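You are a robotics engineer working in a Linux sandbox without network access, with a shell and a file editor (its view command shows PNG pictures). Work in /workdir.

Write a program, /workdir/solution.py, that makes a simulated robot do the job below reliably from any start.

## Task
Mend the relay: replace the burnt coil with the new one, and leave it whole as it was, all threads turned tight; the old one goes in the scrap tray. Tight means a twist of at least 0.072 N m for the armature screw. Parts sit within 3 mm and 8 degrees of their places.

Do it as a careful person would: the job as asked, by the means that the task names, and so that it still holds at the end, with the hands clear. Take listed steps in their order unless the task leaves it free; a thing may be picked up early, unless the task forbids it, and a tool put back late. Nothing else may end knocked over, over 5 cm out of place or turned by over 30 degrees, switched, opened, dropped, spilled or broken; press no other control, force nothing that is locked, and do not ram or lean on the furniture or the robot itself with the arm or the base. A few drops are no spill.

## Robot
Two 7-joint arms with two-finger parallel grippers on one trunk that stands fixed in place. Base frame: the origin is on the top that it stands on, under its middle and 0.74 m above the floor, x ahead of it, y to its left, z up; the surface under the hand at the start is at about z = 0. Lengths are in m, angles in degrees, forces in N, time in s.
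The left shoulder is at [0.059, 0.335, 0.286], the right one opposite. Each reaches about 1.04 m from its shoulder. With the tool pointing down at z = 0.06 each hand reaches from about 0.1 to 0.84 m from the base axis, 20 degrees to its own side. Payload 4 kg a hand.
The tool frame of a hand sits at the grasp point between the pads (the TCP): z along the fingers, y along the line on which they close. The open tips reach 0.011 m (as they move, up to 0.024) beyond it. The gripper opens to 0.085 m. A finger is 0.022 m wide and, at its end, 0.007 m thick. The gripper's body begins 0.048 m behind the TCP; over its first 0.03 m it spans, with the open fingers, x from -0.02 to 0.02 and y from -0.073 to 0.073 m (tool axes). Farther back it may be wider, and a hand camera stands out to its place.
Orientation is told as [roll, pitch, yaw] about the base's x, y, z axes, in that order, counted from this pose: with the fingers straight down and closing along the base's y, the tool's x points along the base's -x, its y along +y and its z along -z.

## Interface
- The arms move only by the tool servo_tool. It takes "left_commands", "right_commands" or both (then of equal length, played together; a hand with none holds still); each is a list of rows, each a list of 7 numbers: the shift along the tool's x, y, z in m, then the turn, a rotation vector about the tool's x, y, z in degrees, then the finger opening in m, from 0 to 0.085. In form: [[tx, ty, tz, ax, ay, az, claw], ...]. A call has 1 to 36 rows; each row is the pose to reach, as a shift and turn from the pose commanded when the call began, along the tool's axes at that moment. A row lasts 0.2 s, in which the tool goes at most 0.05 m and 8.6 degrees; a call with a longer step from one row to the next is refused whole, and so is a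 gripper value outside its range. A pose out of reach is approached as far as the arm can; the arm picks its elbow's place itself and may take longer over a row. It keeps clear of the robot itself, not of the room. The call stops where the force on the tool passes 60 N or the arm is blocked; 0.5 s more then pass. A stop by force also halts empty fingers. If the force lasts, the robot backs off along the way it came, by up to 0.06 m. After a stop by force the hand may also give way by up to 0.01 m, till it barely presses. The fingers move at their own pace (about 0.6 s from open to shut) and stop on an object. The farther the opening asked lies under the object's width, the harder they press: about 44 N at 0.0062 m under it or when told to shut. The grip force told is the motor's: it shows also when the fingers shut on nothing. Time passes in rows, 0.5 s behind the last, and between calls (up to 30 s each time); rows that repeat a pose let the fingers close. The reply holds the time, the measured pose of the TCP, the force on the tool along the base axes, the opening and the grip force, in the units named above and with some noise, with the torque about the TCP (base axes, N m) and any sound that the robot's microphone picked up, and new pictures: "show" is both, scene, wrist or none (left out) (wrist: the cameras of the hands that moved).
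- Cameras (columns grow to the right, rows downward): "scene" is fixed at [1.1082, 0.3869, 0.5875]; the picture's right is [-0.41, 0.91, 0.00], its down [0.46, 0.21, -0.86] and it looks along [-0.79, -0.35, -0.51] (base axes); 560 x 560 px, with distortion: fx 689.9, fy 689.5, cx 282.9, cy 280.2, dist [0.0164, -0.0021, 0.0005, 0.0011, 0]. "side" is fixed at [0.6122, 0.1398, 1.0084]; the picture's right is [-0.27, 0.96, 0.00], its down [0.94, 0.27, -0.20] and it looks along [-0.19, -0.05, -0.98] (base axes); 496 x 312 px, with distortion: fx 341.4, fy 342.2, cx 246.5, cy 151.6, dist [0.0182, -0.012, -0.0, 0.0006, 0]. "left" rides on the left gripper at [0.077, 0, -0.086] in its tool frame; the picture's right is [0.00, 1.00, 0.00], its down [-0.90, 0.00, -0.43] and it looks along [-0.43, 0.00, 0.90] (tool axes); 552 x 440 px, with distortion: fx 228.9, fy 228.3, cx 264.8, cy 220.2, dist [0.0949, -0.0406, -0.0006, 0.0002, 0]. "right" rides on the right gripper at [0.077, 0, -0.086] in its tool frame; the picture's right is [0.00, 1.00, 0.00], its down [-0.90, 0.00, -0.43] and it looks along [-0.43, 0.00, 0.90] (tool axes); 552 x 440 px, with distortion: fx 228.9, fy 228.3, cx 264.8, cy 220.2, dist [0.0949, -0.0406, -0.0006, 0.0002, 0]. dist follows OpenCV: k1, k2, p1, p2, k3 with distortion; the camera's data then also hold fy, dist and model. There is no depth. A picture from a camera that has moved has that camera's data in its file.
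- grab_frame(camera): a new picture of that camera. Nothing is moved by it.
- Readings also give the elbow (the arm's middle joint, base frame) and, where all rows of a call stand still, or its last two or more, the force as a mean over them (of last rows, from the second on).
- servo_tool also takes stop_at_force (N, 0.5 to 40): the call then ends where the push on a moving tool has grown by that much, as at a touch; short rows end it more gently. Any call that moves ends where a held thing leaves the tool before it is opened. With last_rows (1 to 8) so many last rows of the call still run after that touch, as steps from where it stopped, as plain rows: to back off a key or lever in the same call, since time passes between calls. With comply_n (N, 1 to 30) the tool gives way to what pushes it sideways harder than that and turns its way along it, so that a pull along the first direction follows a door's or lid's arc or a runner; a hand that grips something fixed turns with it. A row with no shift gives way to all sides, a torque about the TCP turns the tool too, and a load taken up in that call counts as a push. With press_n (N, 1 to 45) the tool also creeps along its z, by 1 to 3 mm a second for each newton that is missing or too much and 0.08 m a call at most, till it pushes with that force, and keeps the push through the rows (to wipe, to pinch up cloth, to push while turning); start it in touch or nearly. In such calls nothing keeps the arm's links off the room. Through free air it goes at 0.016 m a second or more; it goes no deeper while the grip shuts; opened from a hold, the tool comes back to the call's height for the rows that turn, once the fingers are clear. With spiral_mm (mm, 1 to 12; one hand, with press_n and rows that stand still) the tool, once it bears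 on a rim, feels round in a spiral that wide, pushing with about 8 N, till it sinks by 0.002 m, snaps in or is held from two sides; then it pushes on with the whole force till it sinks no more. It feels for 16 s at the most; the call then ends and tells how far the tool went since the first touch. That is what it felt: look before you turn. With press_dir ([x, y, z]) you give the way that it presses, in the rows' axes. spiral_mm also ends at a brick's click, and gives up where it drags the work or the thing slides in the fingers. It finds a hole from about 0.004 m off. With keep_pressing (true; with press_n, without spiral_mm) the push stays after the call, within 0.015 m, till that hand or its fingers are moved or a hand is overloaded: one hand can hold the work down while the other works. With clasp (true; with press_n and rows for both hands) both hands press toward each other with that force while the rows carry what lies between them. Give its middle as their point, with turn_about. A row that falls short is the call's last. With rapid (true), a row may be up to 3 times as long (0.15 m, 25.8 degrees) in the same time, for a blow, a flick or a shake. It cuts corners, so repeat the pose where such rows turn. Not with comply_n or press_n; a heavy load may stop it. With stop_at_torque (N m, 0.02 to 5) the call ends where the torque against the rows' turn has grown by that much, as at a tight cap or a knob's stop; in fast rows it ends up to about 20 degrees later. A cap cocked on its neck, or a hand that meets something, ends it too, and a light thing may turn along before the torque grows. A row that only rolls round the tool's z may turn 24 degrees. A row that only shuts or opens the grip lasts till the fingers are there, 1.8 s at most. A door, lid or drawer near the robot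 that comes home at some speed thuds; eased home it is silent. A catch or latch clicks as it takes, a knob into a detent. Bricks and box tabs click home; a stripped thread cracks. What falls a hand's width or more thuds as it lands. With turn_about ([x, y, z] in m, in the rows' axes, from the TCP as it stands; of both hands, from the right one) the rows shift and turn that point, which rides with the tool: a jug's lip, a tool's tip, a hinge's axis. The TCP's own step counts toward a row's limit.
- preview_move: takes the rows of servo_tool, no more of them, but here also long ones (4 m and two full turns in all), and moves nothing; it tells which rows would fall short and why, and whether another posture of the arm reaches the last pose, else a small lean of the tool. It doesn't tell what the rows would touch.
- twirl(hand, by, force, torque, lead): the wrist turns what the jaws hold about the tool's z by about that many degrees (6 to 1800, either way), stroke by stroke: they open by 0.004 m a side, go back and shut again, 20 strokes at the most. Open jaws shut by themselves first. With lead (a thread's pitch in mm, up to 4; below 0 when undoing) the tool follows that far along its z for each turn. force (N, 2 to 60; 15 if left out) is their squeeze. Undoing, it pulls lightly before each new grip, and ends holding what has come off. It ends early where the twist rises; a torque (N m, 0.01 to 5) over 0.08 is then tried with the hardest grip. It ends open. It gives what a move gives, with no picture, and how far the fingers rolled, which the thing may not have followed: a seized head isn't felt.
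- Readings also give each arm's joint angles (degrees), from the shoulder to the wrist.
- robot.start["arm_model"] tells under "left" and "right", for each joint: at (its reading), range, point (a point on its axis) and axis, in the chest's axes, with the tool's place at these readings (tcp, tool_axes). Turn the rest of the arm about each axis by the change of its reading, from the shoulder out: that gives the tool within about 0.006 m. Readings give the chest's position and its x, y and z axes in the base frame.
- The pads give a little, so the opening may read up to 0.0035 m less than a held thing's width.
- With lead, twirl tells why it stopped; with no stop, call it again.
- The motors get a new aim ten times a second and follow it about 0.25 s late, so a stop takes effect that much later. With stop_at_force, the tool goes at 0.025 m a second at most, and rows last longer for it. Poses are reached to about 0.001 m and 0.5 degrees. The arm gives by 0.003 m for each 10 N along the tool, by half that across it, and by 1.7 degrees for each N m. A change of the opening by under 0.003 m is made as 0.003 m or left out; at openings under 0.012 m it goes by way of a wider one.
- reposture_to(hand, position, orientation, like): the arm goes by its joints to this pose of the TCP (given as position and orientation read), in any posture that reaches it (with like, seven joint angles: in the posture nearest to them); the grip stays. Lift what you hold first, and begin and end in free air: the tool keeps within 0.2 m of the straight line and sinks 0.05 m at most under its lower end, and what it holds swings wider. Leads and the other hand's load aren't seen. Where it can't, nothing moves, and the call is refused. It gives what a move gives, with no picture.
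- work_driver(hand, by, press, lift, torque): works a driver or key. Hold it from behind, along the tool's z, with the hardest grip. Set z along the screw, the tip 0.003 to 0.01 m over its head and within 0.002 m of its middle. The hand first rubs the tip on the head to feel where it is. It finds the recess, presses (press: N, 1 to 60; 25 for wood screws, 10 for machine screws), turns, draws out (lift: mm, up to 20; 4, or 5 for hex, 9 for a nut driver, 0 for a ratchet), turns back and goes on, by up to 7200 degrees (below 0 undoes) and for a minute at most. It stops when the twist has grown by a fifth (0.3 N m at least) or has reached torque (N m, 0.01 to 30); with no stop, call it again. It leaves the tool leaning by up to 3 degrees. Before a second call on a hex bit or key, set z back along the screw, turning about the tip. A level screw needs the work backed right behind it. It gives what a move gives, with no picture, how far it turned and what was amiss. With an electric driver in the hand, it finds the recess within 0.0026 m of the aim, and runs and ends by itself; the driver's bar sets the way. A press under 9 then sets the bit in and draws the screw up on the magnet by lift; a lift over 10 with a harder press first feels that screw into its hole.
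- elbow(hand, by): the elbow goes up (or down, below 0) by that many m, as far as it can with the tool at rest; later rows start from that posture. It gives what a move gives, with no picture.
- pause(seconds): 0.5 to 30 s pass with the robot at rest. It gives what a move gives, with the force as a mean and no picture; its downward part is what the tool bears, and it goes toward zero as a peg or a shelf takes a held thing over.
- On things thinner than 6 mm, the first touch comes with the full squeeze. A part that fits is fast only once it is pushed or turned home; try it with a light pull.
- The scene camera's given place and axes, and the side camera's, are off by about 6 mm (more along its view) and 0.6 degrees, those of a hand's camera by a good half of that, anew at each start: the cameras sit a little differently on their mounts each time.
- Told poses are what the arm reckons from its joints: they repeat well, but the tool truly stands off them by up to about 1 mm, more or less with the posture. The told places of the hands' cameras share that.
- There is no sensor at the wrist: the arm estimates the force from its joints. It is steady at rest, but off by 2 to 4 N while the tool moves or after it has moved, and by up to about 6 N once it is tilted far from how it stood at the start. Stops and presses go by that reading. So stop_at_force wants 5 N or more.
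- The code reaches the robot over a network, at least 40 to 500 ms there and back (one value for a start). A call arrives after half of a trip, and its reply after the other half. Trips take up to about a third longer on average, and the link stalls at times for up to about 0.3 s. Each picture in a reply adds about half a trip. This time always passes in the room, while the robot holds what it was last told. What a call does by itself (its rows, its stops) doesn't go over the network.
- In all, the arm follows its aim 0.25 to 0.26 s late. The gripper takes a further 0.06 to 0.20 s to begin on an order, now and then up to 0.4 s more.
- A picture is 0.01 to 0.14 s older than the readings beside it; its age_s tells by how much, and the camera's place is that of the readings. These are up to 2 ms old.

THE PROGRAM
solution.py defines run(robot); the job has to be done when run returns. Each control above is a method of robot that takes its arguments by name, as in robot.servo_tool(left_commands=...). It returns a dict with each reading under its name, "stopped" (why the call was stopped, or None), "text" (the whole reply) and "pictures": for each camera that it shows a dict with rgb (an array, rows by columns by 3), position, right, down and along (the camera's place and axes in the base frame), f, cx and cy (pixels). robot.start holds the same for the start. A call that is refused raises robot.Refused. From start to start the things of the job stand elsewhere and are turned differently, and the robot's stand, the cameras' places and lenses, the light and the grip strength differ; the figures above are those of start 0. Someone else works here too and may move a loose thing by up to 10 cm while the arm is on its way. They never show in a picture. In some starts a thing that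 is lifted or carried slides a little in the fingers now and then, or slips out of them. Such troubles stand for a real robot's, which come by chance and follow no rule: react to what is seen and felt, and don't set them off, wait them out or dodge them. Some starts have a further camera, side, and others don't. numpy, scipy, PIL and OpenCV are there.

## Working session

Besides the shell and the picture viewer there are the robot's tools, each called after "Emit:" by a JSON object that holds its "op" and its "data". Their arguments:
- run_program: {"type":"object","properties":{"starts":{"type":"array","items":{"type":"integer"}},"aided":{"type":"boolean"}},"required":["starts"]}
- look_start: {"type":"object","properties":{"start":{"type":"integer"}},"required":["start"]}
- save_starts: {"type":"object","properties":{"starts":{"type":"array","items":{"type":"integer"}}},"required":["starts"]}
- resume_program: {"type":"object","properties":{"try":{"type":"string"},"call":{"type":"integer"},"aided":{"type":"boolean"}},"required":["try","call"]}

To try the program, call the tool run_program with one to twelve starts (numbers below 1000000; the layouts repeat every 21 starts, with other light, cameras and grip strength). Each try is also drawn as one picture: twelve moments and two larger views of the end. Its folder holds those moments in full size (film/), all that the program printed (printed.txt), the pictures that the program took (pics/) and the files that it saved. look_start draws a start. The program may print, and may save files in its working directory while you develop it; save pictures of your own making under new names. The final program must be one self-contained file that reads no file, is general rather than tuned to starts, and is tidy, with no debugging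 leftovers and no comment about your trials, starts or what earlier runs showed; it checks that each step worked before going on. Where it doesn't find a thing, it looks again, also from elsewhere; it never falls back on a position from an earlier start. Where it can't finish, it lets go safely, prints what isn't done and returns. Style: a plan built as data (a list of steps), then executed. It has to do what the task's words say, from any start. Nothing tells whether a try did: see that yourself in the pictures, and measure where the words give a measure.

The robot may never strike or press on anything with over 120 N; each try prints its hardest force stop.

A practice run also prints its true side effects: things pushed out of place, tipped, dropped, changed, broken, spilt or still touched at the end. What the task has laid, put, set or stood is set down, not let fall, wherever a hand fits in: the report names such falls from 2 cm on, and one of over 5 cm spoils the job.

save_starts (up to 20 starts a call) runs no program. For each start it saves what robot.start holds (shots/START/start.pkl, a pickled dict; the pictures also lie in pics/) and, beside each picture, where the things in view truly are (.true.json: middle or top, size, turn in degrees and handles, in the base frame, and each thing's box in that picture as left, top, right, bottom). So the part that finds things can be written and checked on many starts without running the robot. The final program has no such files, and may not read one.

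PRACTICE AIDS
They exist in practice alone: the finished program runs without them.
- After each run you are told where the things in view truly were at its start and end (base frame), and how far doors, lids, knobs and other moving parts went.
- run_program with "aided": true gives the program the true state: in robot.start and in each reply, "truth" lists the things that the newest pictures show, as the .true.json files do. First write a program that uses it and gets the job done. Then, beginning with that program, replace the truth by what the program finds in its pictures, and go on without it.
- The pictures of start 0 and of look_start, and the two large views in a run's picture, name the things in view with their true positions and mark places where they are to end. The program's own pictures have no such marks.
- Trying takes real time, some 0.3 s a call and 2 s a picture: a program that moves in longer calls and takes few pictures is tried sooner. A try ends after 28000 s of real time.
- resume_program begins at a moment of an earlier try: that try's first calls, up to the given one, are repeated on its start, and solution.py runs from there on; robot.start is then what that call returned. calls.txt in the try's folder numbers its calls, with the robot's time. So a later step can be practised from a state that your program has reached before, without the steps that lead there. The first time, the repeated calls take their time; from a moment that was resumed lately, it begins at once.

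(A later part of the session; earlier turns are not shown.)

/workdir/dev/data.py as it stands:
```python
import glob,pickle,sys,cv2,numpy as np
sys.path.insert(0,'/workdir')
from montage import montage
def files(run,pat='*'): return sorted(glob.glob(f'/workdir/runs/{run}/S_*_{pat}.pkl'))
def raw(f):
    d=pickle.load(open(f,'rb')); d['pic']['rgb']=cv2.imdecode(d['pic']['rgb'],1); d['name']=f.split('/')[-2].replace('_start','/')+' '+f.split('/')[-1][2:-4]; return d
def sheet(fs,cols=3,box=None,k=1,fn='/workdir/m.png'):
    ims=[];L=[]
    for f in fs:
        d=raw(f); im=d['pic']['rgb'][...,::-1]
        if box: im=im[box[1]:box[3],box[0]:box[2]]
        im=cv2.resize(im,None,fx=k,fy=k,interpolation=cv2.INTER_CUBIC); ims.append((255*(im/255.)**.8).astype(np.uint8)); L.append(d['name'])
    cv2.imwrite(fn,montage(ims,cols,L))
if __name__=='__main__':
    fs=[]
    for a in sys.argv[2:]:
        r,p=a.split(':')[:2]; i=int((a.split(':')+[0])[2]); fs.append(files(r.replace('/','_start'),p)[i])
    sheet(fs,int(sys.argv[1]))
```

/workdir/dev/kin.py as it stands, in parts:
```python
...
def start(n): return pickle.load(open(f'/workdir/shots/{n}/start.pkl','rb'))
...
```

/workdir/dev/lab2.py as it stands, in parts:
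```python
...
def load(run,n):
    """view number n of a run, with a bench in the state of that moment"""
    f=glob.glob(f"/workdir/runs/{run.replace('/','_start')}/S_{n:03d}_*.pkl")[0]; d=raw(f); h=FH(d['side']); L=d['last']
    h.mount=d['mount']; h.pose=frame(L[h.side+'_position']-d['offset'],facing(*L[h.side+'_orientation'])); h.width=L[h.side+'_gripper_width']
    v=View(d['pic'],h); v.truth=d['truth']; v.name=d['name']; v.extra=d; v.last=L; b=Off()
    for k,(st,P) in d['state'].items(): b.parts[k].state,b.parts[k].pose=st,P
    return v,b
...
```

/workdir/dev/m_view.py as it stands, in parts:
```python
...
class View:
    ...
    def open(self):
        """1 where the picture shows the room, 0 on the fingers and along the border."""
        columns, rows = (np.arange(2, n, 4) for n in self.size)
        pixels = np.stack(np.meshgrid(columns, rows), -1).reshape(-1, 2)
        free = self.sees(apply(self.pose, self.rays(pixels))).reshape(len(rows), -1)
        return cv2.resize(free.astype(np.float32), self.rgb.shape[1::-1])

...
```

```bash
cd /workdir && cat dev/d_resume.py; cat lg st sub.py py; sed -n 1,60p dev/lab.py; ls runs | tail -30
```

```text
import base64,zlib
def restore(robot):
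    model,st,ov=pickle.loads(zlib.decompress(base64.b64decode(BLOB)))
    pic=dict(position=[0,0,0],right=[1,0,0],down=[0,1,0],along=[0,0,1])
    class R:
        start=dict(robot.start,**model,pictures=dict(left=pic,right=pic)); Refused=robot.Refused
        def __getattr__(s,k): return getattr(robot,k)
    j=REAL_JOB(R()); vars(j).update(st['job'])
    for k,(a,b) in st['parts'].items(): j.parts[k].state,j.parts[k].pose=a,b
    for k,h in st['hands'].items(): vars(getattr(j,k)).update(h,part=h['part'] and j.parts[h['part']])
    now=j.link.readings
    for p,last in ov:
        j.link.readings=last; j.overviews.append(View(dict(p,rgb=cv2.imdecode(p['rgb'],1)),j.left))
    j.link.readings=now
    return j
REAL_JOB,real_run=Job,run
def carry_on(job,index):
    """the rest of the plan with this job"""
    global Job,PLAN
    class J(REAL_JOB):
        def __new__(c,robot): return job
    Job=J; PLAN=PLAN[index:]; real_run(job.link.robot)
def run(robot):
    job=restore(robot); go(job); print('calls',D.calls,'time',D.t)
#!/bin/bash
# lg RUN/START [from-call] [to-call]: log without the routine lines
f=runs/${1/\//_start}/log.txt
awk -v a=${2:-0} -v b=${3:-99999} '{c=substr($1,2)+0; if(c>=a&&c<=b) print}' $f | grep -v "search .*\(survey\|measure\)" | sed 's/  */ /g; s/\[ /[/g; s/ \]/]/g' | cut -c1-${W:-210}
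#!/usr/bin/env python
# st RUN/START: the strokes in short
import sys,re
for a in sys.argv[1:]:
    print('#',a); out=[]
    for l in open('/workdir/runs/'+a.replace('/','_start')+'/log.txt'):
        c=l.split()[0][1:]
        m=re.search(r'stroke (-?1) \[(.*?)\] (\d+) level (\S+) (\w+)(?: d (\S+) top (\S+))?',l)
        if m:
            aim=','.join(str(int(float(x))) for x in m[2].split()); out.append(f"{m[4]}{'' if aim=='0,0' else '@'+aim}{'' if m[3]=='6' else 'F'+m[3]}"+(f"/{float(m[6]):.0f}" if m[6] else '')+('T' if m[5]=='True' else ''))
        elif ' tip ' in l:
            t='G'+re.sub(r'\s+',' ',l.split('tip')[1].strip()).replace('[ ','[').replace(' ]',']')
            if out and out[-1].startswith('G'): 
                if t[2:6]>out[-1][2:6]: out[-1]=t
            else: out.append(t)
        elif 'STOPPED' in l and 'torque' in l: out.append('!')
        elif re.search('== (undo|tighten|recover)|TROUBLE',l): out.append('\n['+c+'] '+l.split(']',1)[1].strip()[:70])
    print(' '.join(out))
def sub(f,a,b):
    f='/workdir/dev/'+f; s=open(f).read(); assert s.count(a)==1,(f,a,s.count(a)); open(f,'w').write(s.replace(a,b))
def between(f,a,b,new):
    f='/workdir/dev/'+f; s=open(f).read(); i=s.index(a); j=s.index(b,i+1) if b else len(s); open(f,'w').write(s[:i]+new+s[j:])
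#!/bin/bash
PYTHONPATH=/workdir/dev:$PYTHONPATH exec python "$@"
import sys,glob,pickle,time,os
sys.path.insert(0,'/workdir/dev')
from data import *
for m in os.environ.get('MODS','geom shape view parts find').split():
    exec(compile(open(f'/workdir/dev/m_{m}.py').read(),f'/workdir/dev/m_{m}.py','exec'))
np.set_printoptions(precision=2,suppress=True,linewidth=200)
NOM=frame((.077,0,-.086),Rotation.from_matrix(np.array([[0,1,0],[-.903,0,-.43],[-.43,0,.903]]).T).as_matrix())
class FH:
    def __init__(s,side): s.side=side; s.mount=NOM.copy(); s.balance=None
class Run:
    def __init__(s,name,cal=True):
        s.name=name.replace('/','_start'); s.h={k:FH(k) for k in('left','right')}; s.relay={}
        f=f'/workdir/runs/{s.name}/cal.pkl'
        if cal and os.path.exists(f):
            for k,(M,P) in pickle.load(open(f,'rb')).items(): s.h[k].mount=M; s.relay[k]=P
    def views(s,pat): return [s.load(f) for f in files(s.name,pat)]
    def view(s,pat,i=0): return s.load(files(s.name,pat)[i])
    def load(s,f):
        d=raw(f); h=s.h[d['side']]; L=d['last']; h.pose=frame(L[h.side+'_position'],facing(*L[h.side+'_orientation'])); h.width=L[h.side+'_gripper_width']
        v=View(d['pic'],h); v.truth=d.get("truth"); v.width=h.width; v.last=L; v.name=d['name']; v.poses={k:frame(L[k+'_position'],facing(*L[k+'_orientation'])) for k in s.h}; v.extra=d; return v
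def show(items,cols=3,W=560,fn='/workdir/m.png',dot=18,gamma=.75):
    ims=[];L=[]
    for v,uvs,box in items:
        if box is None:
            a=np.vstack(uvs); a=np.clip(a,0,v.size); c=(a.min(0)+a.max(0))/2; r=(a.max(0)-a.min(0)).max()/2+10
            box=[int(max(0,c[0]-r)),int(max(0,c[1]-r)),int(c[0]+r),int(c[1]+r)]
        x0,y0,x1,y1=box; im=v.rgb[y0:y1,x0:x1,::-1]; k=W/max(im.shape[:2])
        im=cv2.resize(im,None,fx=k,fy=k,interpolation=cv2.INTER_CUBIC); im=(255*(np.clip(im,0,255)/255.)**gamma).astype(np.uint8).copy()
        for uv,col in zip(uvs,[(0,255,0),(255,0,255),(255,255,0),(0,0,255)]):
            for u in uv: cv2.circle(im,(int(((u[0]-x0+.5)*k-.5)*16),int(((u[1]-y0+.5)*k-.5)*16)),dot,col,-1,cv2.LINE_AA,4)
        ims.append(im);L.append(v.name)
    cv2.imwrite(fn,montage(ims,cols,L))
def ov(v,sol,P,sp=3,others=()): return v.project(apply(P,v.outline(sol,P,sp,others)[0]))
def tc(v,n): return vec(*v.truth[n]['centre'])
DRV,COV,ARM,OLD,NEW='cross screwdriver','relay cover','relay armature','burnt coil','coil'
R21=[f'021/{n}' for n in(0,2,4,9,11,15,16,17)]
def joint(groups,geo0,gsig,reaches=(3,2.5,2,1.5,1.5,1.5),faint=1.,gap=.003):
    """groups: list of (sig, fn(g,x)->[(view,solids,pose,others)]); returns geometry and per-group parameters"""
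    names=list(geo0); g0=np.array([geo0[k] for k in names],float); g=g0.copy(); gs=np.array([gsig.get(k,gsig.get('*',1)) for k in names],float)
    X=[np.zeros(len(s)) for s,_ in groups]; ng=len(g)
    class G:
        def __init__(s,g): s.__dict__.update(zip(names,g))
    def pts(v,sol,P,eye):
        E=[s.edges(eye,gap) for s in sol]; return np.vstack([e[0] for e in E]),np.vstack([e[1] for e in E])
    for reach in reaches:
        B=[]
        for (sig,fn),x in zip(groups,X):
            sig=np.array(sig,float); K=[]; r=[]; st=[]
            for v,sol,P,oth in fn(G(g),x):
                eye=apply(inv(P),v.pose[:3,3]); p,t=pts(v,sol,P,eye); uv=v.project(apply(P,p)); a=v.project(apply(P,p+1e-3*t))-uv; l=np.linalg.norm(a,axis=1)
                if oth is None: ok=l>.2
                else: ok=v.visible(sol,P,p,oth)&(l>.25)
                n=a[ok,::-1]*(1,-1)/l[ok,None]; K.append((ok,uv[ok],n,eye))
                if ok.any(): o,s_=v.nearest_edges(uv[ok],n,reach); r.append(o); st.append(s_)
            r=np.concatenate(r); st=np.concatenate(st); J=[]
            for i in range(ng+len(x)):
                for h in(1e-3,-1e-3):
                    gg=g.copy(); xx=x.copy()
                    if i<ng: gg[i]+=h*gs[i]
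                    else: xx[i-ng]+=h*sig[i-ng]
016_start0
017_start0
018_start0
019_start2
020_start0
020_start16
021_start0
021_start11
021_start15
021_start16
021_start17
021_start2
021_start4
021_start9
022_start15
023_start15
024_start2
024_start4
025_start21
025_start25
025_start29
025_start31
025_start32
025_start34
025_start37
025_start38
027_start21
028_start21
029_start21
030_start21
```

```bash
cd /workdir && W=260 ./lg 025/38 78 104; python - <<'E'
import pickle,numpy as np
np.set_printoptions(precision=3,suppress=True)
s=pickle.load(open('shots/0/start.pkl','rb'))
for k,v in s['arm_model']['left'].items(): print(k,v)
E
grep -h "AT cross\|MOVED cross" runs/02[1-5]_start*/log.txt | cut -c1-120 | sort -k4 | uniq | head -60
```

```text
[78 t241] calibrate 0.91
[78 t241] measure right [399.78 70.19 0.83] 0.10 offset [0.42 -0.43 -0.7]
[78 t241] == undo_screw
[81 t254] match driver parked 030_pick 0.70 d [-1.29 0.26 0.] err [0.57 -0.45 -2.73] yaw -0.9 tilt 0/0
[82 t256] match driver parked 031_pick 0.66 d [-0.58 -0.01 0.] err [-0.01 -0.46 -2.73] yaw -1.1 tilt 0/0
[86 t262] match driver parked 032_pick 0.77 d [-2.5 1.02 0.] err [-2.51 0.56 -2.73] yaw -1.2 tilt 0/0
[87 t264] close right True 0.0279 [-0.3, -0.5, 1.5] [0.0, -0.1, 159.8] q [94. 44. 0. 101. -0. 36. -115.]
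[88 t266] INHAND cross screwdriver right [19.32 0.3 11.27] belief [17.32 0. 14.9] yaw -20.0 tilt 0 z 0.026
[90 t270] SLIDE cross screwdriver right [35.47 13.81 121.22] belief [17.32 0. 14.9] yaw -41.0 tilt 0 z 0.015
[90 t270] STOPPED stopped (right hand): the held thing left the tool; the commanded pose is now the measured one
[90 t270] TROUBLE Slipped the driver slipped from the right hand ['undo_screw:1561', 'fetch_driver:1442', 'travel:258', 'check_hold:199']
[90 t270] == recover
[91 t272] AT cross screwdriver [0.093, 0.211, 0.015] yaw -41.0 tilt 0
[92 t274] == undo_screw
[96 t283] match driver lost 033_find 0.44 d [-0.37 0.21 0.] err [-0.16 -0.1 -2.94] yaw -0.9 tilt 1/0
[96 t283] search driver 033_find 0.44 [92.84 210.9 12.06] err [-0.16 -0.1 -2.94] yaw -0.9 tilt 1/0
[99 t289] match driver lost 034_find 0.50 d [-1.54 0.14 0.] err [-1.7 0.04 -2.94] yaw -0.7 tilt 1/0
[101 t292] REFUSED reposture_to it found no way there; nothing moved
[102 t297] TEXT ['right hand out of reach, approached as far as the arm can: row 20 (row 20: the arm would meet the other arm; short by 0.009 m and 1.0 degrees)']
[103 t298] TEXT ['right hand out of reach, approached as far as the arm can: row 1 (row 1: the arm would meet the other arm; short by 0.007 m and 1.0 degrees)']
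[103 t298] TROUBLE Retry the right hand fell short of its goal ['undo_screw:1557', 'return_driver:1491', 'pick:1109', 'go:269', 'travel:256', 'move:244']
[103 t298] == recover
[104 t300] == undo_screw
[104 t300] REFUSED reposture_to it found no way there; nothing moved
at [-9.63, 12.34, -37.59, 87.7, 7.68, 82.56, 151.96]
range [[-175.0, 175.0], [-126.0, 126.0], [-175.0, 175.0], [2.0, 145.0], [-175.0, 175.0], [-117.0, 117.0], [-175.0, 175.0]]
point [[0.06, 0.33, -0.1283], [0.0591, 0.3353, 0.0], [0.1024, 0.3491, 0.2056], [0.1438, 0.351, 0.4119], [0.3229, 0.2474, 0.3856], [0.4153, 0.1975, 0.3718], [0.4153, 0.1977, 0.2044]]
axis [[0.0, 0.0, -1.0], [-0.1673, 0.9859, 0.0], [0.2107, 0.0358, 0.9769], [0.4549, 0.881, -0.1304], [0.873, -0.47, -0.1301], [0.4743, 0.8804, 0.0022], [0.0005, 0.0023, -1.0]]
slides [False, False, False, False, False, False, False]
tcp [0.4153, 0.198, 0.0623]
tool_axes [[-1.0, 0.0048, -0.0005], [0.0048, 1.0, 0.0023], [0.0005, 0.0023, -1.0]]
[4 t13] AT cross screwdriver [0.04, 0.136, 0.015] yaw -19.0 tilt 0
[91 t272] AT cross screwdriver [0.093, 0.211, 0.015] yaw -41.0 tilt 0
[5 t16] AT cross screwdriver [0.167, 0.162, 0.015] yaw -10.0 tilt 0
[159 t467] AT cross screwdriver [0.168, 0.165, 0.013] yaw -7.0 tilt 79
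[0 t0] AT cross screwdriver [0.217, 0.202, 0.015] yaw -14.0 tilt 0
[231 t623] AT cross screwdriver [0.218, 0.203, 0.015] yaw -14.0 tilt 0
[479 t1189] AT cross screwdriver [0.218, 0.203, 0.015] yaw -15.0 tilt 0
[499 t1331] AT cross screwdriver [0.229, 0.054, 0.015] yaw -8.0 tilt 0
[0 t0] AT cross screwdriver [0.23, 0.053, 0.015] yaw -6.0 tilt 0
[242 t674] AT cross screwdriver [0.23, 0.054, 0.015] yaw -7.0 tilt 0
[0 t0] AT cross screwdriver [0.232, 0.132, 0.015] yaw 0.0 tilt 0
[227 t614] AT cross screwdriver [0.233, 0.132, 0.015] yaw 0.0 tilt 0
[906 t2315] AT cross screwdriver [0.238, 0.132, 0.017] yaw 2.0 tilt 11
[232 t628] AT cross screwdriver [0.284, 0.161, 0.015] yaw 32.0 tilt 0
[0 t0] AT cross screwdriver [0.286, 0.162, 0.015] yaw 32.0 tilt 0
[130 t395] AT cross screwdriver [0.308, 0.215, 0.013] yaw -57.0 tilt 79
[231 t609] AT cross screwdriver [0.309, 0.224, 0.015] yaw -35.0 tilt 0
[529 t1363] AT cross screwdriver [0.31, 0.135, 0.015] yaw 29.0 tilt 0
[0 t0] AT cross screwdriver [0.31, 0.224, 0.015] yaw -34.0 tilt 0
[260 t689] AT cross screwdriver [0.311, 0.136, 0.015] yaw 29.0 tilt 0
[0 t0] AT cross screwdriver [0.314, 0.136, 0.015] yaw 29.0 tilt 0
[0 t0] AT cross screwdriver [0.332, 0.174, 0.015] yaw -36.0 tilt 0
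```

```bash
cd /workdir && grep -H "slipped" runs/0*/log.txt | cut -c1-220; grep -c SLIDE runs/02[1-5]*/log.txt; grep -H "SLIDE" runs/02[1-5]*/log.txt | grep -v "cross screw" | cut -c1-220 | head -20
```

```text
runs/025_start37/log.txt:[129 t393] TROUBLE Slipped the driver slipped from the left hand ['undo_screw:1563', 'strokes:1551', 'gauge_tip:1463', 'move:240', 'play:232', 'send:204', 'check_hold:199']
runs/025_start38/log.txt:[90 t270] TROUBLE Slipped the driver slipped from the right hand ['undo_screw:1561', 'fetch_driver:1442', 'travel:258', 'check_hold:199']
runs/024_start2/log.txt:0
runs/024_start4/log.txt:0
runs/025_start21/log.txt:3
runs/025_start25/log.txt:0
runs/025_start29/log.txt:0
runs/025_start31/log.txt:0
runs/025_start32/log.txt:0
runs/025_start34/log.txt:0
runs/025_start37/log.txt:2
runs/025_start38/log.txt:1
```

```bash
cd /workdir && ./st 025/21 025/34 025/25 | cut -c1-900; cat dev/x_data.py | cut -c1-200; cat t5.py
```

```text
# 025/21

[71] == undo_screw G0.46 [2.08 0.86 -0.21] true 0.8 82.2/158 82.7/180 83.1/180 83.4/178 83.8/180 84.2/180 84.6/180 84.8/96 85.0/174 85.4/180 86.0/180 86.4/180 86.7/184 86.6/178 86.6/183 G0.45 [2.43 0.36 -0.44] true 0.4 
[314] == tighten_screw G0.47 [0.78 0.87 0.53] true 1.5 80.8/294 80.8/334 80.5/8 80.4/1 80.5/0 80.8/1 80.5/0 G0.45 [1.55 -0.1 0.25] true 1.1 ! 80.9@1,0F9/0 ! 80.7@1,0F9/5 80.7@1,0F9/334 ! 80.8@1,0F9/0 ! 80.7@1,0F9/353 ! 81.0@1,0F9/359 80.9@1,0F9/332 G0.47 [1.55 -0.09 -0.23] true 1.4 81.1@-1,0F12/5 80.6@-1,0F12/305 80.8@-1,0F12/321 ! 80.5@-1,0F12/359 80.4@-1,0F12/2 80.6@-1,0F12/0 80.3@-1,0F12/359 80.7@-1,0F12/359 G0.46 [2.58 -0.35 -0.3] true 0.1 80.6@0,1F12/1 80.5@0,1F12/358 80.8@0,1F12/1 80.5@0,1F12/1 80.6@0,1F12/0 80.4@0,1F12/2 ! 80.5@0,1F12/358 G0.46 [2.96 -0.34 -0.38] true 0.5 80.7@0,-1F12/359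 80.8@0,-1F12/330 80.4@0,-1F12/2 80.5@0,-1F12/346 80.3@0,-1F12/15 80.3@0,-1F12/0 80.0@0,-1F12/356 80.4@0,-1F12/3 G0.47 [4.7 -0.43 -1.07] true 0.0 81.0F12/334 80.9F12/302 80.4F12/315 80.7F12/340 ! 80.6F12/0 80.9F12/346 80.6F12/12 G0.44 [5.55 -0.32 -1.33] true -0.9 81.1@2,0F12/3 80.9@2,0F12/358 81.1
# 025/34

[39] TROUBLE Retry the new coil has been moved ['ready_coil:1289'] 
[39] == recover 
[98] == undo_screw G0.53 [-0.75 0.36 0.6] true 2.5 82.1/156 82.5/180 82.7/180 83.1/180 83.3/180 83.9/180 84.0/181 84.6/180 84.7/180 85.3/180 85.9/179 86.1/180 86.1/184 86.1/180 86.0/180 G0.52 [-1.5 -0.19 0.59] true 2.2 
[344] == tighten_screw G0.55 [-0.13 -1.33 0.76] true 2.9 86.3/180 86.0/179 85.5/180 85.1/181 84.6/179 84.4/181 83.8/179 83.7/180 82.9/180 ! 83.1/24 82.7/159 ! 82.6/35 82.1/144 81.6/174 ! 82.0/24 ! 83.3/1 G0.52 [-0.52 -0.37 1.] true 1.8 ! ! 80.9/15T G0.51 [-0.43 -0.31 0.18] true 1.9
# 025/25

[74] TROUBLE Retry the right camera does not show the relay clearly ['measu 
[74] == recover 
[91] TROUBLE Retry the right camera does not show the relay clearly ['measu 
[91] == recover 
[108] TROUBLE Retry the right camera does not show the relay clearly ['measu 
[108] == recover 
[125] TROUBLE Retry the right camera does not show the relay clearly ['measu 
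[125] == recover 
[142] TROUBLE Retry the right camera does not show the relay clearly ['measu 
[142] == recover 
[159] TROUBLE Retry the right camera does not show the relay clearly ['measu 
[159] == recover 
[176] TROUBLE Retry the right camera does not show the relay clearly ['measu 
[176] == recover 
[193] TROUBLE Retry the right camera does not show the relay clearly ['measu 
[193] == recover 
[210] TROUBLE Retry the right camera does not show the relay clearly ['measu 
[210] == recover
HELD=np.array([[-1.0, -3.5848590328294623e-09, 0.0, -0.0008277837440867778], [-3.58485903405454e-09, 1.0, 0.0, -2.150915420432724e-11], [0.0, 0.0, -1.0, 0.025778739235919633], [0.0, 0.0, 0.0, 1.0]])
MODEL=np.array([[7.269999980926514, 7.289999961853027, 7.320000171661377, 7.349999904632568, 7.389999866485596, 7.420000076293945, 7.460000038146973, 7.5, 7.550000190734863, 7.670000076293945, 7.78000
from lab2 import *
def ref(r,n):
    v,b=load(r,n); return plan_view(v,apply(b.relay.pose,(-.025,0,.0885)),.0045)
def rep(r,n,M):
    v,b=load(r,n); t=v.truth['armature screw']; c=vec(*t['centre']); top=c+(0,0,.006); s,p=screw_head(v,top,M)
    hole=apply(b.relay.pose,(-.025,0,0))
    return f"{v.name:24s} {s:.2f} vs truth {((p-top)*1e3)[:2].round(1)} vs hole {((p-hole)*1e3)[:2].round(1)} tool {(apply(inv(v.tool),p)*1e3).round(1)} hand {((v.tool[:3,3]-hole)*1e3).round(1)} tilt {t['tilt']}"
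if __name__=='__main__':
  for r,ns in(('025/21',(40,41,55,56,57)),('025/29',(40,41)),('025/32',(40,41,55,56,57)),('025/34',(47,48,62,63,64)),('024/2',(40,41,56,57)),('027/21',(0,4,5,6,8,9,12,15,16,19))):
    if ns[0]: M=ref(r,ns[0])
    else: M=ref('025/21',40)
    for n in ns[1:]: print(rep(r,n,M))
```

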